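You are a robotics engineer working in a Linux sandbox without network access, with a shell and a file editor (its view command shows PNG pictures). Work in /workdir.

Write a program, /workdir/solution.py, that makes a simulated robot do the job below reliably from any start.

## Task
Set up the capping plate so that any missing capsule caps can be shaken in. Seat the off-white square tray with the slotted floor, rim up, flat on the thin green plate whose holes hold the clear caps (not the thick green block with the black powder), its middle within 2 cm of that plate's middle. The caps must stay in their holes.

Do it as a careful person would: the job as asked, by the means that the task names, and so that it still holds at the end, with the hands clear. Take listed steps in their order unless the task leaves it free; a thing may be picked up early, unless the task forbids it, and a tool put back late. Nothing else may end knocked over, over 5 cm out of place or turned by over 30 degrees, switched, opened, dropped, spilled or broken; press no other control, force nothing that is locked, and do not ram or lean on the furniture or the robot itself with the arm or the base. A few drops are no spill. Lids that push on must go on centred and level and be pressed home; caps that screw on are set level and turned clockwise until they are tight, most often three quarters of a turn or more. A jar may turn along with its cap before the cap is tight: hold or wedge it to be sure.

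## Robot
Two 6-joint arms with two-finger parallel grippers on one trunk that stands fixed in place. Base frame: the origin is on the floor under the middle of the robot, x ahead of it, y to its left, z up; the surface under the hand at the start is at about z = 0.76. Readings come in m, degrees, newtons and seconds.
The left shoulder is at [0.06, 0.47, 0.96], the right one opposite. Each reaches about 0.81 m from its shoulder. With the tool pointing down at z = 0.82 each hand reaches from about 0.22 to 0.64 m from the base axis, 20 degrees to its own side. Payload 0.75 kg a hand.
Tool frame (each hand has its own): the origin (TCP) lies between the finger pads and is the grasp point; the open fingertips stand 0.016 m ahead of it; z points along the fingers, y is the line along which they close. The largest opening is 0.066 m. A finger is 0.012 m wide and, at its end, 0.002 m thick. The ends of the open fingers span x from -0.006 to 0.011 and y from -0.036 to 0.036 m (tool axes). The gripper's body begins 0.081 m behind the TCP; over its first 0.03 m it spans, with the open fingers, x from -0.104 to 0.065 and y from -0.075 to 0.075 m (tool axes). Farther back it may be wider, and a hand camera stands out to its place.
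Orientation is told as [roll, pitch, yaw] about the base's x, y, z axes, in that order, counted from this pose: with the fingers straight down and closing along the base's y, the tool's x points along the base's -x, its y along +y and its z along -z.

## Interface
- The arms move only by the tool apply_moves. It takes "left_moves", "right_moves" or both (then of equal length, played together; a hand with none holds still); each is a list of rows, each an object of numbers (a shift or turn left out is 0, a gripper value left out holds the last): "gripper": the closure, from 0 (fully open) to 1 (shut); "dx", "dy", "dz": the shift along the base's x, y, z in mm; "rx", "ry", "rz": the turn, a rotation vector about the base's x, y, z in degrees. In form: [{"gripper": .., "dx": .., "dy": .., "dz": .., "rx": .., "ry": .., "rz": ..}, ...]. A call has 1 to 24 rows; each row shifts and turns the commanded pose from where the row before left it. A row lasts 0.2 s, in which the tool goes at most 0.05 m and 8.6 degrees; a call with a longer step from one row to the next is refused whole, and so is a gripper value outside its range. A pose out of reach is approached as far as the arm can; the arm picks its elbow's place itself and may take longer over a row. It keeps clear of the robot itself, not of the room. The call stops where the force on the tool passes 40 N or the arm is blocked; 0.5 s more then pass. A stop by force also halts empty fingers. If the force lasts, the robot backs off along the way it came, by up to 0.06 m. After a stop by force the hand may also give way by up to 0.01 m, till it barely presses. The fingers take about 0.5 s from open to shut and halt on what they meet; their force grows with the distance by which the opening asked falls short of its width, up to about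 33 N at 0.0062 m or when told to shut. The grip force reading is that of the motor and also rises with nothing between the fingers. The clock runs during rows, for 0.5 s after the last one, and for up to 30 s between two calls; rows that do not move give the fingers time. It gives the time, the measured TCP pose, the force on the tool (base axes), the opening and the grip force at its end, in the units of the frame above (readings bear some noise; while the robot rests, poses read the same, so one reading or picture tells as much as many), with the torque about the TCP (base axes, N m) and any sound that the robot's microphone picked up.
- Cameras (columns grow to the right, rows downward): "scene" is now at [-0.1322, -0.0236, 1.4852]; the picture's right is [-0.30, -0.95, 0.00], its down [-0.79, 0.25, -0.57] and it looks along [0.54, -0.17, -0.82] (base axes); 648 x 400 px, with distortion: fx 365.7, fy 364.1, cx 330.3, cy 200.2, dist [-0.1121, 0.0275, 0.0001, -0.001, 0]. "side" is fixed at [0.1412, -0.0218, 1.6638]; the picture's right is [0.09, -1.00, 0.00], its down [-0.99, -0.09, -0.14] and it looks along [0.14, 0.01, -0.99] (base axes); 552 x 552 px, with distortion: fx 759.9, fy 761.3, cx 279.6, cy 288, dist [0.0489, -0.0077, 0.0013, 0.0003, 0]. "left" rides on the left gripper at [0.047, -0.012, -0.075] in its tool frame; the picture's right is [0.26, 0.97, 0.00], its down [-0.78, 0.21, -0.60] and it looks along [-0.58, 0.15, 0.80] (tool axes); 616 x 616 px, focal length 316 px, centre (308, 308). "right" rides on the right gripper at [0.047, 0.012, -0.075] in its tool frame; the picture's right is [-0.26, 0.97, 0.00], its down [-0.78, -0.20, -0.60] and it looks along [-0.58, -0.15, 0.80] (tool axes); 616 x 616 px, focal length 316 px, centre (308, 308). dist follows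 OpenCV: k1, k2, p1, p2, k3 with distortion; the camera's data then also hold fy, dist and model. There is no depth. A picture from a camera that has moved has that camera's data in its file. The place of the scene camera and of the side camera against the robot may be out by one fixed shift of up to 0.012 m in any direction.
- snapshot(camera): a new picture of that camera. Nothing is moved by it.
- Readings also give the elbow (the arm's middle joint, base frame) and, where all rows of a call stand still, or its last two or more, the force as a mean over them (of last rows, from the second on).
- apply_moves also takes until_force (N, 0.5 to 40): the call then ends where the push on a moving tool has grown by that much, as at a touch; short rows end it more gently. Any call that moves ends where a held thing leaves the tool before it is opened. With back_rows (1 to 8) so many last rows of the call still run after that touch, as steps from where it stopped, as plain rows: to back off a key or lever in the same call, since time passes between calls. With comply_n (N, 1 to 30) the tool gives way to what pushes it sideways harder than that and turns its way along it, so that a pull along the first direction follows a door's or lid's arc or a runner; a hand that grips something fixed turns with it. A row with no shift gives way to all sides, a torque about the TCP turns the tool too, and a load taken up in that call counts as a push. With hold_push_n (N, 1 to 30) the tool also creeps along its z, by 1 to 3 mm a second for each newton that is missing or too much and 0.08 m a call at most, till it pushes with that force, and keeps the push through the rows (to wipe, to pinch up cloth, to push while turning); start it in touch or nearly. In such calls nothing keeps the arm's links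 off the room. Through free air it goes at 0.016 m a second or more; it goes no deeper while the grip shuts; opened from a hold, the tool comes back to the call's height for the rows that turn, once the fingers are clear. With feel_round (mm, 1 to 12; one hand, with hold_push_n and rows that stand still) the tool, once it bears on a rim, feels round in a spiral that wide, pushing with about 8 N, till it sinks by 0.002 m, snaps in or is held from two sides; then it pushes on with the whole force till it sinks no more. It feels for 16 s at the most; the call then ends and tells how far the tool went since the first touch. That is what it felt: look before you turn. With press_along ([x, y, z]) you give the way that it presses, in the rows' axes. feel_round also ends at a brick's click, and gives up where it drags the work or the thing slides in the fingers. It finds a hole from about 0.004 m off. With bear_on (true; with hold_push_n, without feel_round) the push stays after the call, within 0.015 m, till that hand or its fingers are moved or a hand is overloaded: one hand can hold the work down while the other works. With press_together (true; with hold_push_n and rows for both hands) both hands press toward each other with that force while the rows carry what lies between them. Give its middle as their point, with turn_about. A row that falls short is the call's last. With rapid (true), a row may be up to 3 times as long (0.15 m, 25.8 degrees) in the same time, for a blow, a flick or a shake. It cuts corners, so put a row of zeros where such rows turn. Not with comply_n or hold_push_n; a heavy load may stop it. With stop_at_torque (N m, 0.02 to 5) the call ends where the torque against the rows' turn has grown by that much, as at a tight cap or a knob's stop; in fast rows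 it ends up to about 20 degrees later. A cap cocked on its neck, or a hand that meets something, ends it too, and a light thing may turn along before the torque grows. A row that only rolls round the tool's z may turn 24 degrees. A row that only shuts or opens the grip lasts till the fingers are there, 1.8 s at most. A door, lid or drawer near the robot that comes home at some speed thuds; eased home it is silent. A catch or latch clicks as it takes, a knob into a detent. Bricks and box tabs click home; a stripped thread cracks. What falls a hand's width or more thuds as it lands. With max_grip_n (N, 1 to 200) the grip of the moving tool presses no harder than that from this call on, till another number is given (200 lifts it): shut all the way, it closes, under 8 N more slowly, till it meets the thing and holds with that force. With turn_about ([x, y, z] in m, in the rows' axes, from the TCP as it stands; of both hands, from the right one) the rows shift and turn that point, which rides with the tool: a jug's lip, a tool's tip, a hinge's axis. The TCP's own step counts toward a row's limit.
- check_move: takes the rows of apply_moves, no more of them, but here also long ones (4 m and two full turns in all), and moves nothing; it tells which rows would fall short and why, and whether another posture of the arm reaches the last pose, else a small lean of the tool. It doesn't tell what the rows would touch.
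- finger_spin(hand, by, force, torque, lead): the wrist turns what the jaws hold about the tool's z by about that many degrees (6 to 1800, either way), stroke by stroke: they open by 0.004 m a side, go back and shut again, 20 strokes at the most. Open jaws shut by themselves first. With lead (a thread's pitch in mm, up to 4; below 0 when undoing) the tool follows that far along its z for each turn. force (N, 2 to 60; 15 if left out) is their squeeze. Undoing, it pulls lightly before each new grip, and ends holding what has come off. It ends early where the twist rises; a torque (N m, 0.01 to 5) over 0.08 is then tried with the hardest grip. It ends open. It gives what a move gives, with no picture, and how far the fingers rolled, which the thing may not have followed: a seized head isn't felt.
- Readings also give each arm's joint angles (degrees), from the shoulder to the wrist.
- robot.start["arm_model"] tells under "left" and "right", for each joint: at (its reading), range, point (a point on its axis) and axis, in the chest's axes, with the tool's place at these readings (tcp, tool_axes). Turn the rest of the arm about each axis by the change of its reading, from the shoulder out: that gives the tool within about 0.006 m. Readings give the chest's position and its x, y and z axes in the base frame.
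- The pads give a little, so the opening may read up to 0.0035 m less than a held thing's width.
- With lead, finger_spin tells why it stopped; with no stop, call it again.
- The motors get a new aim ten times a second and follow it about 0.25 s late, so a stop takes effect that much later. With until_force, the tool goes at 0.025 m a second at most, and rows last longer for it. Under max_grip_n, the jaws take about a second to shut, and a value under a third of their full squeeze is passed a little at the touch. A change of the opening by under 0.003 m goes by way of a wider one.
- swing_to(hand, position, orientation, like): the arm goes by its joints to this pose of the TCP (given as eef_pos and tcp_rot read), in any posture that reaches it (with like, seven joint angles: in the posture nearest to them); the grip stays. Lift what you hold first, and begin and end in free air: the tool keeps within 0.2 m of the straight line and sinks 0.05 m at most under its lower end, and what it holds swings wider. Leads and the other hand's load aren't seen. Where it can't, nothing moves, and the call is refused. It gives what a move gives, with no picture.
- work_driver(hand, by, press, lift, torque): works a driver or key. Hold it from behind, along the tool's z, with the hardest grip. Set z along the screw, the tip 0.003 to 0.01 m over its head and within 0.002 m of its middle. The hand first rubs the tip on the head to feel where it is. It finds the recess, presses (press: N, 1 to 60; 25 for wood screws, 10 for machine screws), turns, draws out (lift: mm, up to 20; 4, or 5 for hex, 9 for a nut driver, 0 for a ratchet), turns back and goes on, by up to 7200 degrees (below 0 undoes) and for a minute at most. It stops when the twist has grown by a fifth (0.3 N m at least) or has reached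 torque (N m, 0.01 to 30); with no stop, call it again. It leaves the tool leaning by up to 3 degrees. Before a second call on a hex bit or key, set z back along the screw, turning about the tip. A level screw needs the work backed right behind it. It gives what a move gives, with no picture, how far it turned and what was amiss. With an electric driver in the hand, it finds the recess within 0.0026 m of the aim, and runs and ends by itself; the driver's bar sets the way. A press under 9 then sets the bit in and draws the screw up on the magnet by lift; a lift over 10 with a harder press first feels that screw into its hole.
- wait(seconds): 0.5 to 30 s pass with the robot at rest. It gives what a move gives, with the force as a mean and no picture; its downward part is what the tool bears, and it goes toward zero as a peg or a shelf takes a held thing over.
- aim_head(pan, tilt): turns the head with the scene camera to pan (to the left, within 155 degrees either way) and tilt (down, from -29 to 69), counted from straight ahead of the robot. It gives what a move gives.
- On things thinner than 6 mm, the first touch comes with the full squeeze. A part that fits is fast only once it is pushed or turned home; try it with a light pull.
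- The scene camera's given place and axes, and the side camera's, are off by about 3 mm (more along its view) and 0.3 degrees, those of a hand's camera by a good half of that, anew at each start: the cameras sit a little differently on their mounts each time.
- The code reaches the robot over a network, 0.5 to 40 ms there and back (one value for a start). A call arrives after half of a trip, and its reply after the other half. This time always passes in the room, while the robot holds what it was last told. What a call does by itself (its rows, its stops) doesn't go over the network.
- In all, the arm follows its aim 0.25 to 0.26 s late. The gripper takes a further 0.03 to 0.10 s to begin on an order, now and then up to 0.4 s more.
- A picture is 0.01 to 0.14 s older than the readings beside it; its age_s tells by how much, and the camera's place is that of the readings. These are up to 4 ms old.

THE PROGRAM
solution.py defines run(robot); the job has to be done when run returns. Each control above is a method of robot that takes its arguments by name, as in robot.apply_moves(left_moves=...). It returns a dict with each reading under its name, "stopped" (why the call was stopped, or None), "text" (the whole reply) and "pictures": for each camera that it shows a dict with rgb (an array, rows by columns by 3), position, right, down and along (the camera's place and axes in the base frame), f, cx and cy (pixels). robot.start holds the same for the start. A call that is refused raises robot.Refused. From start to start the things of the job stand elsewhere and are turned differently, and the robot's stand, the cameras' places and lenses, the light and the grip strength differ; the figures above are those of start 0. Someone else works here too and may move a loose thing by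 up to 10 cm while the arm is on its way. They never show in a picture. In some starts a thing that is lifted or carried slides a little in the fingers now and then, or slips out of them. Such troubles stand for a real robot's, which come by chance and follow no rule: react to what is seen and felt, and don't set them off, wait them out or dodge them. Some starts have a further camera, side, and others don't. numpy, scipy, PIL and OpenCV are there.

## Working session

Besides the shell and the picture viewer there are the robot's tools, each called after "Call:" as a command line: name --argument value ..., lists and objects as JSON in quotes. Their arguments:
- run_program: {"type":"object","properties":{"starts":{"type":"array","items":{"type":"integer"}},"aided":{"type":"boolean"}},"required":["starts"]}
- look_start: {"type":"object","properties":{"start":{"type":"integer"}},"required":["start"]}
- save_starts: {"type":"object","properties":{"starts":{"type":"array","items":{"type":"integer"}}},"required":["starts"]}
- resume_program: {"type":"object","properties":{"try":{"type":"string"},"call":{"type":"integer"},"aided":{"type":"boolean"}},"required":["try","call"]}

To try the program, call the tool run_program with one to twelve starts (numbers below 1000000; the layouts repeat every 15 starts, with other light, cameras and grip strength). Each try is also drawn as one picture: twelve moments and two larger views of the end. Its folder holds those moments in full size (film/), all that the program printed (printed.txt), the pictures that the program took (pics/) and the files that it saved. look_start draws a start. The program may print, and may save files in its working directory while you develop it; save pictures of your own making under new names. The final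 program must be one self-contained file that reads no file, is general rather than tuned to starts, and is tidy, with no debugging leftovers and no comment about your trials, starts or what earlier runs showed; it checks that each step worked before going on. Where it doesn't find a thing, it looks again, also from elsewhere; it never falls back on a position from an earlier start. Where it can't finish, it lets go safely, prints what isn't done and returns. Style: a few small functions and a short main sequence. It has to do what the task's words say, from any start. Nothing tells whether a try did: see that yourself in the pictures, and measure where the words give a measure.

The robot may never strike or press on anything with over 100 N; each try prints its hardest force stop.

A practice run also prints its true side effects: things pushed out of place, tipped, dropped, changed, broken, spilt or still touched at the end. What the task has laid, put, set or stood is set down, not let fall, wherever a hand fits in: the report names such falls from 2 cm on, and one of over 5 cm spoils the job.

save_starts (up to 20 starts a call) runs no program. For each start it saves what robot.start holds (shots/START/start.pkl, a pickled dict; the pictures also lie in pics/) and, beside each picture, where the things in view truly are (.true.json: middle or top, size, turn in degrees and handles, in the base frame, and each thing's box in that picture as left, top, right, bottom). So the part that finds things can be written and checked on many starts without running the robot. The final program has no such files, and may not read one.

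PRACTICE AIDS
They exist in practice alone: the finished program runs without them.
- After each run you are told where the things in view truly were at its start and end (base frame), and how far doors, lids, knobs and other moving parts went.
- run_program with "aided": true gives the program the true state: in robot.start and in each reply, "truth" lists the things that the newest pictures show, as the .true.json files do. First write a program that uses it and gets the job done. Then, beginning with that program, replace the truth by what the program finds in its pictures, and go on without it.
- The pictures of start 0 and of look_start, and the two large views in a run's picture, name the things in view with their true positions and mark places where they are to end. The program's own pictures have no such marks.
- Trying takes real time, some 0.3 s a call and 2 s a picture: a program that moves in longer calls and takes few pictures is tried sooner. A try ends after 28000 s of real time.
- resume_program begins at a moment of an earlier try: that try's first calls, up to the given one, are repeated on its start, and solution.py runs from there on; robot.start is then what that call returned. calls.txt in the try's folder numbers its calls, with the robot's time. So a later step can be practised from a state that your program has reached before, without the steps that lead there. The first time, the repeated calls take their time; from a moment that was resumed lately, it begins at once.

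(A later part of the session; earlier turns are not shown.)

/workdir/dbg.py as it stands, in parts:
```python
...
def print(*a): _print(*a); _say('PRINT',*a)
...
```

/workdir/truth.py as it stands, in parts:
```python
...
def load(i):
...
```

```bash
cd /workdir; ls; wc -l core.py dbg.py; sed -n 1,330p core.py
```

```text
core.py
core_v1.py
dbg.py
exp1.py
exp2.py
geo.py
kin.py
pics
runs
shots
solution.py
start0
t1.py
t10.py
t2.py
t3.py
t4.py
t5.py
t6.py
t7.py
t8.py
t9.py
truth.py
view
vis.py
  652 core.py
   64 dbg.py
  716 total
"""Seat the off-white shaker tray on the thin green capping plate.

Both parts are found by their ten-by-ten grid of holes. One hand pinches the tray's rim and carries
it; the other hand's camera watches from the side and steers it until the caps enter the tray's
holes. Where no single arm reaches both parts, the tray is first set down between the arms.

Poses are 4x4 matrices in the base frame. A part's pose lies in the middle of its holed face.
"""
from collections import namedtuple
from itertools import count, product

import cv2
import numpy as np
from numpy.linalg import inv, norm
from scipy.spatial import cKDTree
from scipy.spatial.transform import Rotation

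TABLE = 0.76
ROWS, PITCH = 10, 0.013                     # the grid of holes, alike on both parts
HALF = 0.0763                               # half the side of either part
FACE = {"tray": 0.010, "plate": 0.012}      # height of the holed face over the part's underside
RIM = 0.018                                 # height of the tray's rim over its floor
CARRY = 0.036                               # height of the carried tray over the table
FINGERTIP = 0.018                           # from the TCP to the end of the half-shut fingers
REACH = 0.575                               # comfortable distance from shoulder to wrist
AJAR = 0.58                                 # closure that leaves the rim room on both sides
ROUNDS = 10

Grid = namedtuple("Grid", "kind pose holes lead view")


class Setback(Exception):
    """A step did not work out, and the job has to go on from a fresh look."""


# ---------------------------------------------------------------- geometry

def frame(position=(0, 0, 0), yaw=0.0, pitch=0.0, roll=0.0):
    pose = np.eye(4)
    pose[:3, :3] = Rotation.from_euler("xyz", [roll, pitch, yaw], degrees=True).as_matrix()
    pose[:3, 3] = position
    return pose


def mesh(half, step):
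    line = np.arange(-round(half / step), round(half / step) + 1) * step
    return np.stack(np.meshgrid(line, line), -1)


DOWN = frame(pitch=180)
QUARTERS = [frame(yaw=90 * k) for k in range(4)]
HOLES = (mesh(ROWS // 2, 1)[1:, 1:].reshape(-1, 2) - 0.5) * PITCH
CORNER_HOLES = np.array(list(product((-0.068, 0.068), repeat=2)))
MARGIN = np.array([xy for xy in mesh(0.07, 0.005).reshape(-1, 2) if np.abs(xy).max() > 0.069])


def up(height):
    return frame((0, 0, height))


def yaw_of(pose):
    return np.degrees(np.arctan2(pose[1, 0], pose[0, 0]))


def tilt_of(pose):
    return np.degrees(np.arccos(min(1.0, pose[2, 2])))


def level(pose, height):
    return frame((pose[0, 3], pose[1, 3], height), yaw_of(pose))


def twist(start, end):
    """Shift (m) and turn (rad), along the base axes, that lead from one pose to another."""
    turn = Rotation.from_matrix(end[:3, :3] @ start[:3, :3].T).as_rotvec()
    return np.r_[end[:3, 3] - start[:3, 3], turn]


def moved(pose, by):
    result = frame(pose[:3, 3] + by[:3])
    result[:3, :3] = Rotation.from_rotvec(by[3:]).as_matrix() @ pose[:3, :3]
    return result


def distance(a, b):
    return norm(a[:2, 3] - b[:2, 3])


def turned_like(square, other):
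    return max((square @ quarter for quarter in QUARTERS), key=lambda pose: pose[:3, 0] @ other[:3, 0])


def gap_between(a, b):
    """Clear distance between two of the square parts; below zero where they overlap."""
    b_from_a = inv(a) @ b
    apart = max(np.abs(b_from_a[:2, 3]).max(), np.abs(inv(b_from_a)[:2, 3]).max())
    return apart - HALF * (1 + np.abs(b_from_a[0, :2]).sum())


def warp(matrix, points):
    points = np.array(points, float)
    return cv2.perspectiveTransform(points.reshape(1, -1, 2), matrix).reshape(points.shape)


# ---------------------------------------------------------------- seeing

class View:
    """A picture with its camera, sampled by places on a plane in the room."""

    def __init__(self, picture):
        self.rgb = picture["rgb"]
        self.pose = frame(picture["position"])
        axes = np.column_stack([picture[name] for name in ("right", "down", "along")])
        self.pose[:3, :3] = Rotation.from_matrix(axes).as_matrix()
        self.lens = np.array([[picture["f"], 0, picture["cx"] - 0.5],
                              [0, picture.get("fy", picture["f"]), picture["cy"] - 0.5], [0, 0, 1]])
        self.dist = np.array(picture.get("dist", np.zeros(5)), float)

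    def pixels(self, plane, xy):
        to_camera = inv(self.pose) @ plane
        points = xy @ to_camera[:3, :2].T + to_camera[:3, 3]
        x, y = np.moveaxis(points[..., :2] / np.maximum(points[..., 2:], 1e-3), -1, 0)
        k1, k2, p1, p2, k3 = self.dist
        r2 = np.minimum(x * x + y * y, 3.0)
        gain = 1 + r2 * (k1 + r2 * (k2 + r2 * k3))
        bent = np.stack([x * gain + 2 * p1 * x * y + p2 * (r2 + 2 * x * x),
                         y * gain + 2 * p2 * x * y + p1 * (r2 + 2 * y * y)], -1)
        return bent * np.diag(self.lens)[:2] + self.lens[:2, 2]

    def colours(self, plane, xy):
        """Colours at these places on the plane; black outside the picture."""
        uv = np.clip(self.pixels(plane, xy), -9, 9999).astype(np.float32)
        rgb = cv2.remap(self.rgb, uv.reshape(-1, uv.shape[-2], 2), None, cv2.INTER_CUBIC)
        return rgb.reshape(xy.shape[:-1] + (3,)).astype(np.float32)

    def pose_of(self, pattern, pixels, guess):
        """Pose of a flat pattern whose points appear at these pixels."""
        guess = inv(self.pose) @ guess
        _, turn, shift = cv2.solvePnP(np.c_[pattern, np.zeros(len(pattern))], pixels, self.lens, self.dist,
                                      cv2.Rodrigues(guess[:3, :3])[0], guess[:3, 3:].copy(), True)
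        pose = frame(shift.ravel())
        pose[:3, :3] = cv2.Rodrigues(turn)[0]
        return self.pose @ pose


def snapshot(robot, camera):
    return View(robot.snapshot(camera=camera)["pictures"][camera])


def greenness(rgb):
    red, green, blue = np.moveaxis(rgb, -1, 0)
    return (green - (red + np.maximum(red, blue)) / 2) / (green + 12)


def dark_discs(view, plane, half, step):
    """Places on the plane that are ringed by a hole-sized edge, the clearest first."""
    xy = mesh(half, step)
    shade = cv2.GaussianBlur(np.log(view.colours(plane, xy)[..., 1] + 20), None, 0.0006 / step)
    slope = np.gradient(shade, step * 1000)[::-1]
    steepness = np.hypot(*slope) + 0.02
    offsets = mesh(PITCH / 2, step)
    radius = norm(offsets, axis=-1) + 1e-9
    ring = np.exp(-0.5 * ((radius - 0.0046) / 0.0005) ** 2)
    score = sum(cv2.filter2D(slope[k] / steepness, -1, ring * offsets[..., k] / radius / ring.sum()) for k in (0, 1))
    peak = (score == cv2.dilate(score, np.ones((int(0.008 / step),) * 2))) & (score > 0.5)
    return xy[peak][np.argsort(-score[peak])]


def grow_lattice(tree, seed):
    """Discs that form a square lattice with the seed, by (column, row), and the lattice's map."""
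    discs = tree.data
    gaps, near = tree.query(discs[seed], 5)
    if not 0.75 * PITCH < gaps[1] <= gaps[4] < 1.3 * PITCH:
        return None
    cross = sorted(near[1:], key=lambda k: np.arctan2(*(discs[k] - discs[seed])[::-1]))
    spokes = discs[cross] - discs[seed]
    a, b = (spokes[:2] - spokes[2:]) / 2
    if np.abs(spokes[:2] + spokes[2:]).max() > 0.25 * PITCH or abs(a @ b) > 0.3 * PITCH ** 2:
        return None
    matrix = np.vstack([np.c_[a, b, discs[seed]], [0, 0, 1]])
    sites = dict(zip([(0, 0), (1, 0), (0, 1), (-1, 0), (0, -1)], [seed, *cross]))
    for _ in range(2 * ROWS):
        fringe = list({(i + di, j + dj) for i, j in sites for di in (-1, 0, 1) for dj in (-1, 0, 1)} - set(sites))
        new = {site: k for site, gap, k in zip(fringe, *tree.query(warp(matrix, fringe))) if gap < 0.2 * PITCH}
        if not new:
            break
        sites.update(new)
        fitted = len(sites) >= 12 and cv2.findHomography(np.array(list(sites), float), discs[list(sites.values())])[0]
        matrix = fitted if isinstance(fitted, np.ndarray) else matrix
    return (sites, matrix) if len(sites) >= 20 else None


def blank_sites(view, plane, index, matrix):
    """Lattice sites that show plain face, and for each the site where its line of sight passes the rim's height."""
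    span = mesh(2 * ROWS, 1)
    rgb = view.colours(plane, warp(matrix, span))
    around = np.min([view.colours(plane, warp(matrix, span + corner))[..., 1]
                     for corner in product((-0.5, 0.5), repeat=2)], axis=0)
    face = view.colours(plane, warp(matrix, index + 0.5))
    blank = (rgb[..., 1] > 0.5 * np.percentile(face[:, 1], 25)) & (rgb[..., 1] > 0.85 * around)
    blank[index[:, 1] + 2 * ROWS, index[:, 0] + 2 * ROWS] = False
    if np.median(greenness(face)) > 0.12:
        blank &= greenness(rgb) > 0.05
        return span[blank], span[blank]
    camera, places = (inv(plane) @ view.pose)[:3, 3], warp(matrix, span)
    return span[blank], warp(inv(matrix), places + (camera[:2] - places) * RIM / camera[2])[blank]


def lattice_middle(view, plane, tree, index, matrix):
    """Middle of the ten-by-ten window that best fits what is seen, and its lead over the next."""
    blanks, sights = blank_sites(view, plane, index, matrix)

    def merit(middle):
        holes = np.abs(index - middle).max(1) < ROWS / 2
        misses = (np.abs(blanks - middle).max(1) < ROWS / 2) & (np.abs(sights - middle).max(1) < 0.072 / PITCH)
        corners = tree.query(warp(matrix, middle + CORNER_HOLES / PITCH))[0] < 0.003
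        expected = norm(warp(matrix, middle)) < PITCH / 2
        return 2 * holes.sum() - misses.sum() + 3 * corners.sum() + 3 * expected

    second, best = sorted(mesh(ROWS // 2 + 1, 1).reshape(-1, 2) + 0.5 + np.round(np.median(index, 0)), key=merit)[-2:]
    return best, merit(best) - merit(second)


def kind_of(view, pose):
    """The plate is green out to its edge, the tray is pale; the orange plate and the framed block are neither."""
    margin = view.colours(pose, MARGIN)
    face = np.median(greenness(view.colours(pose, HOLES + PITCH / 2)))
    if np.percentile(greenness(margin), 80) > 0.08:
        return "plate"
    return "tray" if -0.25 < face < 0.12 else None


def find_grids(view, plane, half):
    """All grids of holes that lie roughly in the plane, within half of its origin."""
    discs = dark_discs(view, plane, half, PITCH / 16)
    tree, used, grids = cKDTree(discs), set(), []
    for seed in range(len(discs)):
        lattice = seed not in used and grow_lattice(tree, seed)
        if not lattice:
            continue
        sites, matrix = lattice
        used.update(sites.values())
        index = np.array(list(sites))
        middle, lead = lattice_middle(view, plane, tree, index, matrix)
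        pattern = (index - middle) * PITCH
        inside = np.abs(pattern).max(1) < ROWS * PITCH / 2
        if inside.sum() >= 20:
            centre, along = warp(matrix, [middle, middle + (1, 0)])
            guess = plane @ frame((*centre, 0), np.degrees(np.arctan2(*(along - centre)[::-1])))
            pose = view.pose_of(pattern[inside], view.pixels(plane, discs[list(sites.values())][inside]), guess)
            grids.append(Grid(kind_of(view, pose), pose, inside.sum(), lead, view))
    return grids


def spot_parts(view):
    grids = [grid for grid in find_grids(view, frame((0.45, 0, TABLE + FACE["tray"])), 0.45)
             if grid.holes >= 50 and grid.lead >= 8]
    return {grid.kind: grid for grid in sorted(grids, key=lambda grid: grid.lead)}


def resting(grid):
    """Pose of a part on the table, taken along its line of sight to the known height."""
    eye, seen = grid.view.pose[:3, 3], grid.pose[:3, 3]
    return frame(eye + (seen - eye) * (TABLE + FACE[grid.kind] - eye[2]) / (seen[2] - eye[2]), yaw_of(grid.pose))


def measure(view, kind, guess):
    """Exact pose of the part near the guess, turned like it; None where it isn't clearly seen."""
    grids = [grid for grid in find_grids(view, guess, 0.18)
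             if grid.kind == kind and grid.lead >= 3 and distance(guess, grid.pose) < 0.15]
    if not grids:
        return None
    pose = turned_like(max(grids, key=lambda grid: grid.holes).pose, guess)
    for slack in (0.003, 0.0012):
        discs = dark_discs(view, pose, 0.07, PITCH / 48)
        gaps, near = cKDTree(discs).query(HOLES)
        hit = gaps < slack
        if hit.sum() < 16:
            return None
        pose = view.pose_of(HOLES[hit], view.pixels(pose, discs[near[hit]]), pose)
    return pose


# ---------------------------------------------------------------- moving

class Arm:
    """One arm. Its joints trail their command by friction; that lag is learned and taken up."""

    JOINTS = [0, 1, 3, 4, 5, 6]

    def __init__(self, robot, side):
        self.robot, self.side = robot, side
        self.sign = 1 if side == "left" else -1
        self.model = robot.start["arm_model"][side]
        points = np.array(self.model["point"])
        self.shoulder = points[1] + robot.start["chest position"]
        self.hand_length = norm(self.model["tcp"] - points[5])
        self.looks = count()
        self.read(robot.start)
        self.forget_lag()

    def read(self, reply):
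        self.pose = frame(reply[f"{self.side}_eef_pos"], *reply[f"{self.side}_tcp_rot"][::-1]) @ DOWN
        self.angles = reply[f"{self.side}_joint angles"]
        self.opening = reply[f"{self.side}_gripper_width"]

    def forget_lag(self):
        self.command = self.pose
        self.lag = np.zeros((2, 6))

    def reach(self, tool):
        return norm(tool[:3, 3] - self.hand_length * tool[:3, 2] - self.shoulder)

    def bearing(self, pose):
        return np.degrees(np.arctan2(*(pose[:3, 3] - self.shoulder)[1::-1]))

    def jacobian(self):
        link, axes, points = np.eye(4), [], []
        for j in self.JOINTS:
            axis, point = np.array(self.model["axis"][j]), np.array(self.model["point"][j])
            axes.append(link[:3, :3] @ axis)
            points.append(link[:3, :3] @ point + link[:3, 3])
            turn = np.eye(4)
            turn[:3, :3] = Rotation.from_rotvec(axis * (self.angles[j] - self.model["at"][j]), degrees=True).as_matrix()
            link = link @ frame(point) @ turn @ frame(-point)
        tcp = link[:3, :3] @ self.model["tcp"] + link[:3, 3]
        return np.c_[np.cross(axes, tcp - points), axes].T

    def play(self, rows):
        reply = self.robot.apply_moves(**{f"{self.side}_moves": rows})
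```

```bash
cd /workdir; sed -n 330,800p core.py
```

```text
        reply = self.robot.apply_moves(**{f"{self.side}_moves": rows})
        self.read(reply)
        if reply["stopped"]:
            self.forget_lag()
            raise Setback(f"the {self.side} hand was stopped: {reply['stopped']}")

    def shift(self, steps):
        """Shift the commanded pose by these twists, one to a row."""
        rows = []
        for step in steps:
            values = np.r_[step[:3] * 1000, np.degrees(step[3:])].tolist()
            rows.append(dict(zip(("dx", "dy", "dz", "rx", "ry", "rz"), values)))
            self.command = moved(self.command, step)
        for first in range(0, len(rows), 24):
            self.play(rows[first:first + 24])

    def step(self, target, stride=0.04):
        """One smooth, straight move; joints that change direction first take up their slack."""
        if self.reach(target) > REACH + 0.024:
            raise Setback(f"the {self.side} arm can't reach that far")
        jacobian, error = self.jacobian(), twist(self.pose, target)
        to_joints = np.linalg.pinv(jacobian, 0.01)
        change, lag = to_joints @ error, to_joints @ twist(self.pose, self.command)
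        way, moving = (change > 0).astype(int), np.abs(change) > np.radians(0.05)
        slack = np.sign(change) * np.clip(np.sign(change) * (self.lag[way, range(6)] - lag), 0, np.radians(4)) * moving
        rows = int(np.ceil(1.6 * max(norm(error[:3]) / stride, norm(error[3:]) / (3 * stride), 0.1)))
        shares = np.diff(1 - np.cos(np.linspace(0, np.pi, rows + 1))) / 2
        self.shift([jacobian @ slack / 2] * 2 + [share * error for share in shares])
        lag = np.linalg.pinv(self.jacobian(), 0.01) @ twist(self.pose, self.command)
        self.lag[way[moving], np.flatnonzero(moving)] = lag[moving]

    def move(self, target, within=0.01, stride=0.04):
        for _ in range(4):
            error = twist(self.pose, target)
            if max(norm(error[:3]), 0.1 * norm(error[3:])) < within:
                break
            self.step(target, stride)

    def grip(self, closure):
        self.play([{"gripper": closure}] * 2)

    def holding(self):
        return 0.0012 < self.opening < 0.008

    def let_go(self):
        self.grip(AJAR)
        self.step(up(0.06) @ self.pose, 0.02)

    def park(self):
        if self.pose[2, 3] < TABLE + 0.08:
            self.let_go()
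        self.move(frame((0.33, 0.32 * self.sign, TABLE + 0.24), 20 * self.sign) @ DOWN, within=0.03)

    def look_at(self, target):
        """A picture of the target, clear of the fingers; each call takes another viewpoint."""
        tools = [frame(target[:3, 3], self.bearing(target) + swing * self.sign, -slant) @ frame((0, 0, span), pitch=11)
                 @ DOWN @ frame((-0.047, 0, 0.075))
                 for slant, span in ((36, 0.31), (42, 0.33), (48, 0.37), (54, 0.42)) for swing in (-10, -30, 10)]
        tools = [tool for tool in tools if self.reach(tool) < REACH] or tools[-3:]
        self.grip(0)
        self.move(tools[next(self.looks) % len(tools)])
        return snapshot(self.robot, self.side)

    def locate(self, kind, guess):
        """Pose of the part by this hand's camera, from where it stands."""
        for _ in range(2):
            pose = measure(snapshot(self.robot, self.side), kind, guess)
            if pose is not None:
                return pose
        raise Setback(f"the {self.side} hand can't see the {kind}")


class Load:
    """The tray in a hand. The arm's readings are a little off; the error seen at the pick-up is allowed for."""

    def __init__(self, arm, seen, origin):
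        self.arm, self.origin = arm, origin
        self.grip = inv(seen) @ arm.pose
        self.error = twist(origin @ self.grip, arm.pose)

    def tool_at(self, place, height):
        tool = level(place, TABLE + height + FACE["tray"]) @ self.grip
        swing = frame(yaw=self.arm.bearing(tool) - self.arm.bearing(self.origin @ self.grip))
        return moved(tool, np.r_[self.error[:3], swing[:3, :3] @ self.error[3:]])

    def check(self):
        if not self.arm.holding():
            raise Setback("the tray has slipped out of the fingers")

    def at_height(self, height):
        return up(self.tool_at(self.origin, height)[2, 3] - self.arm.pose[2, 3]) @ self.arm.pose

    def carry(self, place):
        """Lift the tray and bring it over that place in short, level legs."""
        self.arm.move(self.at_height(CARRY), 0.005, 0.02)
        start = self.arm.pose @ inv(self.grip)
        way = twist(start, self.tool_at(place, CARRY) @ inv(self.grip))
        legs = int(max(norm(way[:3]) / 0.04, norm(way[3:]) / 0.3)) + 1
        for leg in range(1, legs + 1):
            self.check()
            self.arm.move(moved(start, way * leg / legs) @ self.grip, 0.005, 0.03)
        self.check()

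    def nudge(self, change):
        """Move the tray by this much in its own frame."""
        self.arm.step(self.arm.pose @ inv(self.grip) @ change @ self.grip, 0.015)
        self.check()

    def set_down(self):
        for height in (0.01, 0.0):
            self.arm.step(self.at_height(height), 0.015)
        self.arm.let_go()


# ---------------------------------------------------------------- planning

def rim_grip(arm, lean):
    """Tool pose in the tray's frame that pinches the middle of the wall on the arm's own side."""
    tip = (0, arm.sign * (HALF - 0.0013), 0.004 + 0.006 * abs(np.sin(np.radians(lean))))
    return frame(tip, pitch=lean) @ DOWN @ up(-FINGERTIP)


def plan_grip(arm, places, reach=REACH):
    """Least lean at which the arm holds the tray at all these places, and each place turned to suit."""
    for lean in (0, 10, -10, 20, -20):
        grip = rim_grip(arm, lean)
        options = [[place @ quarter for quarter in QUARTERS if arm.reach(place @ quarter @ grip) < reach]
                   for place in places]
        if all(options):
            return lean, *(max(turns, key=lambda pose: pose[1, 1]) for turns in options)
    return None


def clutter(view, tray):
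    """Function that tells which share of a pose's surroundings doesn't look like the bare table."""
    def shades(pose, xy):
        rgb = np.log(view.colours(level(pose, TABLE), xy) + 8)
        return np.stack([rgb[..., 0] - rgb[..., 1], rgb[..., 2] - rgb[..., 1], rgb[..., 1] / 8], -1)

    table = np.median(shades(tray, MARGIN * 1.6), 0)

    def share(pose):
        xy = mesh(HALF + 0.02, 0.008)
        own = np.abs(warp((inv(tray) @ pose)[np.ix_([0, 1, 3], [0, 1, 3])], xy)).max(-1) < HALF + 0.02
        return np.mean((np.abs(shades(pose, xy) - table).max(-1) > 0.12) & ~own)

    return share


def free_spot(grid, plate, yaws, effort):
    """The best place on the bare table for the tray, clear of the plate; effort is infinite where it won't do."""
    tray = resting(grid)
    share = clutter(grid.view, tray)

    def cost(spot):
        gap = gap_between(plate, spot)
        work = effort(spot) if gap > 0.02 else np.inf
        return work if work == np.inf else work + share(spot) + 0.5 * distance(tray, spot) - 3 * min(gap, 0.05)

    spots = [frame((x, y, TABLE + FACE["tray"]), yaw) for x, y in mesh(0.21, 0.015).reshape(-1, 2) + (0.4, 0) for yaw in yaws]
    costs = [cost(spot) for spot in spots]
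    if min(costs) == np.inf:
        raise Setback("there is no free place for the tray within reach")
    return spots[np.argmin(costs)]


def relay_spot(giver, taker, grid, plate):
    """A place where one arm can leave the tray for the other."""
    tray = resting(grid)

    def effort(spot):
        near = all(norm(arm.shoulder[:2] - spot[:2, 3]) < REACH + 0.11 for arm in (giver, taker))
        give = near and plan_grip(giver, [tray, spot])
        take = give and plan_grip(taker, [spot, plate], REACH - 0.012)
        return 0.5 * distance(spot, plate) + 0.004 * (abs(give[0]) + abs(take[0])) if take else np.inf

    return free_spot(grid, plate, range(0, 90, 15), effort)


# ---------------------------------------------------------------- the job

def views(robot, arms):
    """Pictures of the work area, from one viewpoint after another."""
    for pan, tilt in ((0, 54), (25, 45), (-25, 45)):
        robot.aim_head(pan=pan, tilt=tilt)
        yield snapshot(robot, "scene")
    if "side" in robot.start["pictures"]:
        yield snapshot(robot, "side")
    for arm, y in product(arms, (0.15, -0.05)):
        view = arm.look_at(frame((0.4, arm.sign * y, TABLE)))
        arm.park()
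        yield view


def survey(robot, arms, plate):
    """The tray's grid and the plate's pose. A plate that the tray hides is where it was last seen."""
    found = {}
    for view in views(robot, arms):
        found = {**spot_parts(view), **found}
        if "tray" in found and "plate" in found:
            return found["tray"], resting(found["plate"])
        if "tray" in found and plate is not None and distance(plate, resting(found["tray"])) < 2 * HALF:
            return found["tray"], plate
    raise Setback("the " + " and the ".join(kind for kind in FACE if kind not in found) + " can't be found")


def pick_up(arm, lean, tray, grid, plate):
    """Pinch the rim of the tray, found anew by the hand's own camera, and lift it."""
    grip, seen = rim_grip(arm, lean), tray
    arm.grip(0)
    for height, within in ((0.085, 0.01), (0.04, 0.004), (0.04, 0.002)):
        arm.move(seen @ grip @ up(-height), within)
        seen = arm.locate("tray", seen)
        if distance(tray, seen) > 0.05:
            raise Setback("the tray has been moved")
    arm.grip(AJAR)
    arm.move(seen @ grip @ up(-0.012), 0.003, 0.015)
    arm.move(seen @ grip, 0.002, 0.01)
    arm.grip(1)
    if not arm.holding():
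        raise Setback("the fingers missed the rim")
    origin = turned_like(grid.pose, tray)
    raised = FACE["plate"] if distance(tray, plate) < HALF else HALF * np.sin(np.radians(tilt_of(origin)))
    origin[:3, 3] = tray[:3, 3] + (0, 0, raised)
    return Load(arm, seen, origin)


def sight_plate(load, watcher, plate):
    """Hold the tray aside while the other hand measures the plate. Returns the tray's goal as that hand sees it."""
    load.carry(frame((0, 0.09 * load.arm.sign, 0)) @ plate)
    for _ in range(3):
        seen = measure(watcher.look_at(plate), "plate", plate)
        if seen is not None:
            return seen @ up(FACE["tray"])
    raise Setback("the plate is no longer where it was seen")


def seat(load, watcher, plate):
    """Steer the tray onto the plate and let go. Returns its pose as seen from its goal."""
    goal = sight_plate(load, watcher, plate)
    load.carry(plate)
    off = inv(goal) @ watcher.locate("tray", goal @ up(CARRY - FACE["plate"]))
    if norm(off[:2, 3]) > 0.045:
        raise Setback("the plate has been moved")
    for allowed in np.linspace(0.001, 0.004, 30):
        error = twist(np.eye(4), off)
        miss = max(norm(error[:2]), HALF * norm(error[3:]))
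        if miss < allowed + 0.0006 * (error[2] < 0.006):
            height = max(min(error[2] - 0.005, 0.009), 0)
        else:
            height = 0.009 if miss < 0.005 else 0.018
        load.nudge(inv(off) @ up(height))
        off = inv(goal) @ watcher.locate("tray", goal @ up(height))
        if height < 0.002 and off[2, 3] < 0.003 + allowed / 2:
            break
    load.arm.park()
    return inv(goal) @ watcher.locate("tray", goal)


def put_aside(load, other, grid, plate):
    """Set the tray down near where it came from, clear of the plate as that lies now."""
    arm = load.arm
    try:
        load.carry(load.origin)
        other.park()
        found = spot_parts(snapshot(arm.robot, "scene"))
        plate = resting(found["plate"]) if "plate" in found else plate
        load.carry(free_spot(grid, plate, [yaw_of(load.origin)],
                             lambda spot: 0 if arm.reach(spot @ load.grip) < REACH else np.inf))
    finally:
        if arm.holding():
            load.set_down()


def plan(arms, grid, plate):
    """The arm that takes the tray, the other, the lean, the tray's pose now and where it goes: the plate or a relay."""
    tray = resting(grid)
    direct = [(arm, other, *grip) for arm, other in (arms, arms[::-1]) if (grip := plan_grip(arm, [tray, plate]))]
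    if direct:
        return min(direct, key=lambda choice: abs(choice[2]))
    giver, taker = sorted(arms, key=lambda arm: arm.reach(tray @ DOWN))
    return giver, taker, *plan_grip(giver, [tray, relay_spot(giver, taker, grid, plate)])


def move_tray(arms, grid, plate):
    """Carry the tray onto the plate and return how far off it lies, or else into the other arm's reach."""
    arm, other, lean, start, goal = plan(arms, grid, plate)
    load = pick_up(arm, lean, start, grid, plate)
    try:
        load.carry(start)
        if distance(goal, plate) < HALF:
            return seat(load, other, goal)
        load.carry(goal)
        load.set_down()
        return None
    finally:
        if arm.holding():
            put_aside(load, other, grid, plate)


def is_seated(off, strict):
    """Strictly, the caps are in the tray's holes; otherwise the tray lies flat within the task's measure."""
    aside, height, tilt = (0.005, 0.0028, 1.5) if strict else (0.015, 0.006, 2.5)
    return norm(off[:2, 3]) < aside and abs(off[2, 3]) < height and tilt_of(off) < tilt


def run(robot):
    arms = Arm(robot, "left"), Arm(robot, "right")
    plate, placings, seated = None, 0, False
    for rounds_left in range(ROUNDS, -1, -1):
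        try:
            for arm in sorted(arms, key=lambda arm: arm.pose[2, 3]):
                arm.park()
            if seated or not rounds_left:
                break
            tray, plate = survey(robot, arms, plate)
            off = move_tray(arms, tray, plate)
            if off is not None:
                placings += 1
                seated = is_seated(off, strict=placings < 3 and rounds_left > 3)
        except (Setback, robot.Refused) as trouble:
            print(f"Looking again: {trouble}")
    print("The tray is seated on the capping plate." if seated else "Not done: the tray is not seated on the capping plate.")
```

```bash
cd /workdir; cat dbg.py; cat exp2.py; cat t7.py; cat t8.py; cat t6.py
```

```text
# ================================================================ development wrapper
np.set_printoptions(precision=1, suppress=True, linewidth=200)
_LOG=open('log.txt','w')
_print=print
def _say(*a): _print(*a,file=_LOG,flush=True)
class _Robot:
    def __init__(s, r): s.r=r; s.start=r.start; s.Refused=r.Refused; s.truth={}; s.caps=[]; s.n=0; s.t=0; s.last=r.start; s.note(r.start)
    def note(s, rep):
        T=rep.get('truth') or []
        for t in T:
            if t['name'] in ('capsule shaker tray','capping plate face'): s.truth[t['name'][:7]]=t
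        caps=[t for t in T if t['name']=='capsule cap']
        if caps: s.caps=caps
        s.t=rep.get('t',s.t)
    def __getattr__(s, name):
        f=getattr(s.r,name)
        def g(**kw):
            rep=f(**kw); s.n+=1; s.note(rep)
            if name=='apply_moves':
                s.last=rep
                if rep['stopped']: _say('   STOP',s.n,rep['stopped']); print('STOP',s.n,rep['stopped'][:100])
                for l in rep['text'].split('\n'):
                    if not l.startswith(('t:','left','right','chest','head')) and not rep['stopped']: _say('   TEXT',s.n,l[:200])
            return rep
        return g
    def tr(s):
        if len(s.truth)<2: return ''
        t,p=s.truth['capsule'],s.truth['capping']
        return f"| T {t['centre']} t{t['tilt']} rel {(np.array(t['centre'])-p['top']-[0,0,0.014])*1000} y{(t['yaw']-p['yaw']+45)%90-45:.0f} P{p['top'][:2]} c{max([c['tilt'] for c in s.caps] or [-1])}"
def _p(P): return 'None' if P is None else f"{P[:3,3]*1000} y{yaw_of(P):.1f} t{tilt_of(P):.1f}"
_R=None; _goal=[None]; _last=['']
_measure=measure
def measure(view,kind,guess):
    P=_measure(view,kind,guess)
    if kind=='plate' and P is not None: _goal[0]=P@up(FACE['tray'])
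    extra=''
    if kind=='tray' and P is not None and _goal[0] is not None:
        o=inv(_goal[0])@P; extra=_last[0]=f"OFF {_goal[0][:3,:3]@o[:3,3]*1000} y{yaw_of(o):.1f} t{tilt_of(o):.1f}"
    _say(f"[{_R.n} {_R.t}] {kind}",extra or _p(P),_R.tr()); return P
_step=Arm.step
def _st(self,target,*a,**k):
    _step(self,target,*a,**k); e=twist(target,self.pose)
    _say(f"[{_R.n} {_R.t}]     step {self.side} {self.pose[:3,3]*1000} err {e[:3]*1000} {np.degrees(e[3:])} w{self.opening} r{self.reach(target):.3f} j{self.angles[6]:.0f}")
Arm.step=_st
def _wrap(name,show,owner=None,loud=False):
    f=getattr(owner,name) if owner else globals()[name]
    def g(*a,**k):
        r=f(*a,**k); line=f"[{_R.n} {_R.t}] {name} {show(a,r)} {_R.tr()}"; _say(line)
        if loud: print(line)
        return r
    if owner: setattr(owner,name,g)
    else: globals()[name]=g
_wrap('survey',lambda a,r:(_goal.__setitem__(0,None),_p(r[0].pose),_p(r[1]))[1:])
_wrap('pick_up',lambda a,r:(a[0].side,'lean',a[1],a[0].opening,r.error[:3]*1000,np.degrees(r.error[3:])))
_wrap('set_down',lambda a,r:'',Load)
_wrap('carry',lambda a,r:_p(a[1]),Load)
_wrap('seat',lambda a,r:_last[0],loud=True)
def print(*a): _print(*a); _say('PRINT',*a)
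_run=run
def run(robot):
    global _R
    _R=_Robot(robot); _run(_R); _say('END',_R.n,_R.t,_R.tr())

def run(robot):
    import pickle
    arms = Arm(robot, "left"), Arm(robot, "right")
    data=[]
    for arm in arms: arm.park()
    for arm in arms:
        for rho in (0.28,0.38,0.48,0.55):
            b=np.radians(-45*arm.sign)
            P=frame((*(arm.shoulder[:2]+rho*np.array([np.cos(b),np.sin(b)])),0.87))@DOWN
            arm.move(P,0.01)
            for sgn in (1,-1,1,-1):
                J=arm.jacobian()
                d=np.radians(np.array([1.5,-5.0,1.5,1.5,1.5,1.5]))*sgn
                arm.shift([J@d/5]*5)
                lag=np.linalg.pinv(arm.jacobian(),0.01)@twist(arm.pose,arm.command)
                data.append((arm.side,rho,sgn,np.array(arm.angles),np.degrees(lag),arm.pose.copy()))
        arm.park()
    pickle.dump(data,open('lag.pkl','wb'))
import sys, json, numpy as np
from PIL import Image
from core import *
def pic(run,name):
    d=json.load(open(f'runs/{run}/pics/{name}.json')); d['rgb']=np.array(Image.open(f'runs/{run}/pics/{name}.png').convert('RGB')); return d
if __name__=='__main__':
    print(json.load(open('runs/004_start8/pics/013_right.json')))
from t7 import *
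np.set_printoptions(precision=1,suppress=True)
def show(run,name,guess):
    v=View(pic(run,name))
    gs=find_grids(v,guess,0.18)
    print(run,name,[(g.kind,g.holes,g.lead,g.pose[:3,3]*1000) for g in gs])
    d=dark_discs(v,guess,0.09,PITCH/16)
    im=v.colours(guess,mesh(0.09,0.0003)).clip(0,255).astype(np.uint8).copy()
    for x,y in d: cv2.circle(im,(int(x/0.0003+300),int(y/0.0003+300)),3,(255,0,0),-1)
    return im
a=show('004_start8','013_right',measure(View(pic('004_start8','009_right')),'tray',frame((0.391,0.06,0.77),-26)))
b=show('004_start4','166_left',frame((0.358,-0.05,0.77),12))
c=show('004_start4','177_left',measure(View(pic('004_start4','173_left')),'tray',frame((0.358,-0.05,0.77),12)))
Image.fromarray(np.hstack([a,b,c])).save('view/t8.png')
from core import *; from truth import load; import time,sys
class R: pass
for i in map(int,sys.argv[1:]):
    s,th,_=load(i); r=R(); r.start=s; arms=Arm(r,'left'),Arm(r,'right')
    t0=time.time(); v=View(s['pictures']['scene']); f=spot_parts(v); t1=time.time()
    tray,plate=resting(f['tray']),resting(f['plate'])
    e=[(tray[:2,3]-th['capsule shaker tray']['centre'][:2])*1000,(plate[:2,3]-th['capping plate face']['top'][:2])*1000]
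    a,o,lean,st,go=plan(arms,f['tray'],plate); t2=time.time()
    al=[(g.kind,int(g.holes),int(g.lead)) for g in find_grids(v, frame((0.45, 0, 0.77)), 0.45)]
    print(i,al,np.round(e).tolist(),a.side,lean,round(yaw_of(st)),round(yaw_of(go)),'direct' if distance(go,plate)<HALF else ('relay',go[:2,3].round(3).tolist(),round(gap_between(plate,go),3),plan_grip(o,[go,plate])[0]),f'{t1-t0:.1f} {t2-t1:.1f}')
```

```bash
cd /workdir; cat > t11.py <<'E'
import pickle, numpy as np
np.set_printoptions(precision=2,suppress=True,linewidth=200)
for s in (1,4,9):
    D=pickle.load(open(f'runs/009_start{s}/lag.pkl','rb'))
    print('start',s)
    for side in ('left','right'):
        for rho in (.28,.38,.48,.55):
            d=[x for x in D if x[0]==side and x[1]==rho]
            print(side,rho,'+',d[2][4],'-',d[3][4],' ang',d[3][3][[0,1,3,5]], 'first', d[0][4][1].round(2), d[1][4][1].round(2))
E
python3 t11.py
```

```text
start 1
left 0.28 + [ 0.41  0.45  0.27  0.03 -0.59  0.51] - [ 0.05  2.54 -0.96 -0.26 -1.07  0.26]  ang [ 45.2  -4.3 132.8  50.3] first 0.81 2.51
left 0.38 + [ 0.18 -0.55  0.16 -0.   -0.51  0.28] - [-0.19  1.56 -1.24 -0.41 -0.13 -0.21]  ang [ 45.3  15.  108.7  57.6] first -0.29 1.8
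left 0.48 + [ 0.11 -0.83 -0.61  0.04  0.29  0.06] - [ 0.09  1.99 -2.01 -0.29  0.24 -0.05]  ang [44.9 30.8 81.7 67.8] first -1.19 1.33
left 0.55 + [ 0.24 -1.49 -1.08 -0.02  0.95 -0.07] - [-0.11  1.12 -1.48 -0.3   0.47 -0.2 ]  ang [45.3 47.8 52.  80.7] first -1.14 1.66
right 0.28 + [ 0.22  0.33  0.08  0.2  -0.42  0.16] - [ 0.05  1.97 -0.93 -0.27 -0.81 -0.01]  ang [ 45.2  -4.2 132.9  50.1] first -0.32 2.14
right 0.38 + [ 0.11 -0.76 -0.19  0.11  0.5  -0.08] - [ 0.07  1.61 -1.53 -0.33  0.13 -0.03]  ang [ 44.9  14.5 109.1  57.1] first -0.67 1.34
right 0.48 + [ 0.16 -1.3  -0.65  0.01  0.55 -0.01] - [-0.04  1.51 -2.16 -0.22  0.85 -0.04]  ang [45.6 31.4 81.5 67.7] first -1.21 1.31
right 0.55 + [ 0.36 -1.57 -1.65 -0.23  1.22  0.22] - [-0.12  1.28 -2.29 -0.15  0.92 -0.02]  ang [45.2 47.2 52.7 80.2] first -1.2 1.64
start 4
left 0.28 + [ 0.23  0.05 -0.29 -0.07  0.02  0.25] - [-0.12  1.56 -1.03 -0.07 -0.3  -0.18]  ang [ 45.3  -4.  132.6  50.2] first 0.04 1.79
left 0.38 + [ 0.37 -0.86 -0.47  0.11  0.52  0.18] - [-0.05  1.29 -1.39 -0.21  0.18 -0.22]  ang [ 44.8  14.5 109.   56.9] first -0.52 1.43
left 0.48 + [ 0.02 -1.62 -0.71  0.45  0.66 -0.24] - [-0.22  1.11 -1.88  0.09  0.83 -0.38]  ang [45.3 31.8 80.7 67.9] first -1.46 1.22
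left 0.55 + [ 0.13 -1.79 -1.38  0.33  0.89  0.17] - [-0.24  1.03 -2.09 -0.15  1.01 -0.25]  ang [45.1 47.  52.9 80.1] first -1.3 1.37
right 0.28 + [ 0.63  0.64  0.02 -0.43 -0.57  0.84] - [ 0.37  2.64 -1.19 -0.73 -1.04  0.8 ]  ang [ 45.2  -1.8 132.3  50.2] first 0.66 2.74
right 0.38 + [ 0.32 -0.33 -0.21 -0.35 -0.01  0.34] - [-0.02  2.17 -1.56 -0.37 -0.17  0.1 ]  ang [ 45.3  14.5 109.   57.4] first -0.37 2.11
right 0.48 + [ 0.42 -1.01 -0.62 -0.32  0.81  0.71] - [ 0.27  1.92 -2.42 -0.74  1.13  0.6 ]  ang [44.8 31.5 81.5 67. ] first -0.68 1.53
right 0.55 + [ 0.39 -1.49 -1.86 -0.18  1.23  0.23] - [ 0.25  1.66 -2.67 -0.5   1.24  0.2 ]  ang [45.2 47.2 52.8 80.3] first -1.5 2.14
start 9
left 0.28 + [ 0.25  0.66 -0.09 -0.03 -0.48  0.16] - [ 0.26  2.17 -0.88 -0.62 -0.91  0.57]  ang [ 45.1  -4.  132.6  50.5] first 0.39 2.37
left 0.38 + [ 0.22 -0.33 -0.28  0.13  0.05  0.37] - [ 0.04  1.61 -1.2  -0.28 -0.16  0.15]  ang [ 44.9  14.7 108.8  57.4] first -0.41 1.72
left 0.48 + [ 0.18 -1.32 -0.26 -0.01  0.24  0.06] - [ 0.05  1.33 -1.71 -0.48  0.69 -0.11]  ang [45.2 31.6 81.3 67.5] first -1.22 1.23
left 0.55 + [ 0.23 -1.59 -0.98 -0.03  0.72  0.17] - [ 0.12  1.18 -1.84 -0.53  0.61 -0.29]  ang [45.  47.1 52.8 80.5] first -1.53 1.33
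right 0.28 + [-0.07 -0.08  0.33  0.4  -0.48 -0.27] - [-0.44  1.94 -0.91  0.1  -0.8  -0.55]  ang [ 45.8  -1.7 132.1  50.1] first 0.05 2.08
right 0.38 + [-0.   -0.93  0.01  0.45  0.09 -0.21] - [-0.16  1.41 -1.01 -0.19  0.08 -0.19]  ang [ 45.   14.8 108.9  57. ] first -0.85 1.54
right 0.48 + [ 0.03 -1.6  -0.03  0.19  0.36 -0.14] - [-0.27  1.25 -1.38 -0.06  0.31 -0.45]  ang [45.2 31.7 80.8 67.9] first -1.65 1.04
right 0.55 + [ 0.08 -2.18 -0.29  0.05  0.4   0.05] - [-0.15  1.15 -1.74 -0.22  0.66 -0.44]  ang [44.8 46.8 53.3 80.3] first -1.88 1.06
```

```bash
cd /workdir; cat > t12.py <<'E'
from t7 import *
import glob
names=[('008_start4','021_left'),('008_start4','022_left'),('008_start0','123_right'),('008_start0','188_right'),('008_start0','222_right'),('008_start0','229_right')]
ims=[np.array(Image.open(f'runs/{r}/pics/{n}.png').convert('RGB')) for r,n in names]
ims=[cv2.resize(i,(560,560)) for i in ims]
Image.fromarray(np.vstack([np.hstack(ims[:3]),np.hstack(ims[3:])])).save('view/t12.png')
E
python3 t12.py; grep -n "None" runs/008_start4/log.txt runs/008_start0/log.txt | cut -c1-250
```

```text
runs/008_start4/log.txt:14:[18 23.4] tray None | T [0.352, 0.266, 0.774] t0 rel [  2. 305. -12.] y5 P[0.35, -0.039] c0
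runs/008_start4/log.txt:15:[19 23.4] tray None | T [0.352, 0.266, 0.774] t0 rel [  2. 305. -12.] y5 P[0.35, -0.039] c0
runs/008_start0/log.txt:7:[9 14.2] tray None | T [0.368, 0.159, 0.774] t0 rel [ 45. 328. -12.] y-19 P[0.323, -0.169] c0
runs/008_start0/log.txt:8:[10 14.2] tray None | T [0.368, 0.159, 0.774] t0 rel [ 45. 328. -12.] y-19 P[0.323, -0.169] c0
runs/008_start0/log.txt:94:[101 138.3] tray None | T [0.324, -0.17, 0.786] t0 rel [ 1. -1.  0.] y0 P[0.323, -0.169] c9
runs/008_start0/log.txt:95:[102 138.3] tray None | T [0.324, -0.17, 0.786] t0 rel [ 1. -1.  0.] y0 P[0.323, -0.169] c9
runs/008_start0/log.txt:150:[160 210.7] tray None | T [0.322, -0.163, 0.786] t0 rel [0. 0. 0.] y1 P[0.322, -0.163] c8
runs/008_start0/log.txt:151:[161 210.7] tray None | T [0.322, -0.163, 0.786] t0 rel [0. 0. 0.] y1 P[0.322, -0.163] c9
runs/008_start0/log.txt:179:[191 247.3] tray None | T [0.322, -0.189, 0.79] t0 rel [  0. -27.   4.] y-1 P[0.322, -0.162] c6
runs/008_start0/log.txt:180:[192 247.3] tray None | T [0.322, -0.189, 0.79] t0 rel [  0. -27.   4.] y-1 P[0.322, -0.162] c6
runs/008_start0/log.txt:185:[198 255.1] tray None | T [0.322, -0.189, 0.79] t0 rel [  0. -27.   4.] y-1 P[0.322, -0.162] c6
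runs/008_start0/log.txt:190:[203 258.4] tray None | T [0.322, -0.189, 0.79] t0 rel [  0. -27.   4.] y-1 P[0.322, -0.162] c6
```

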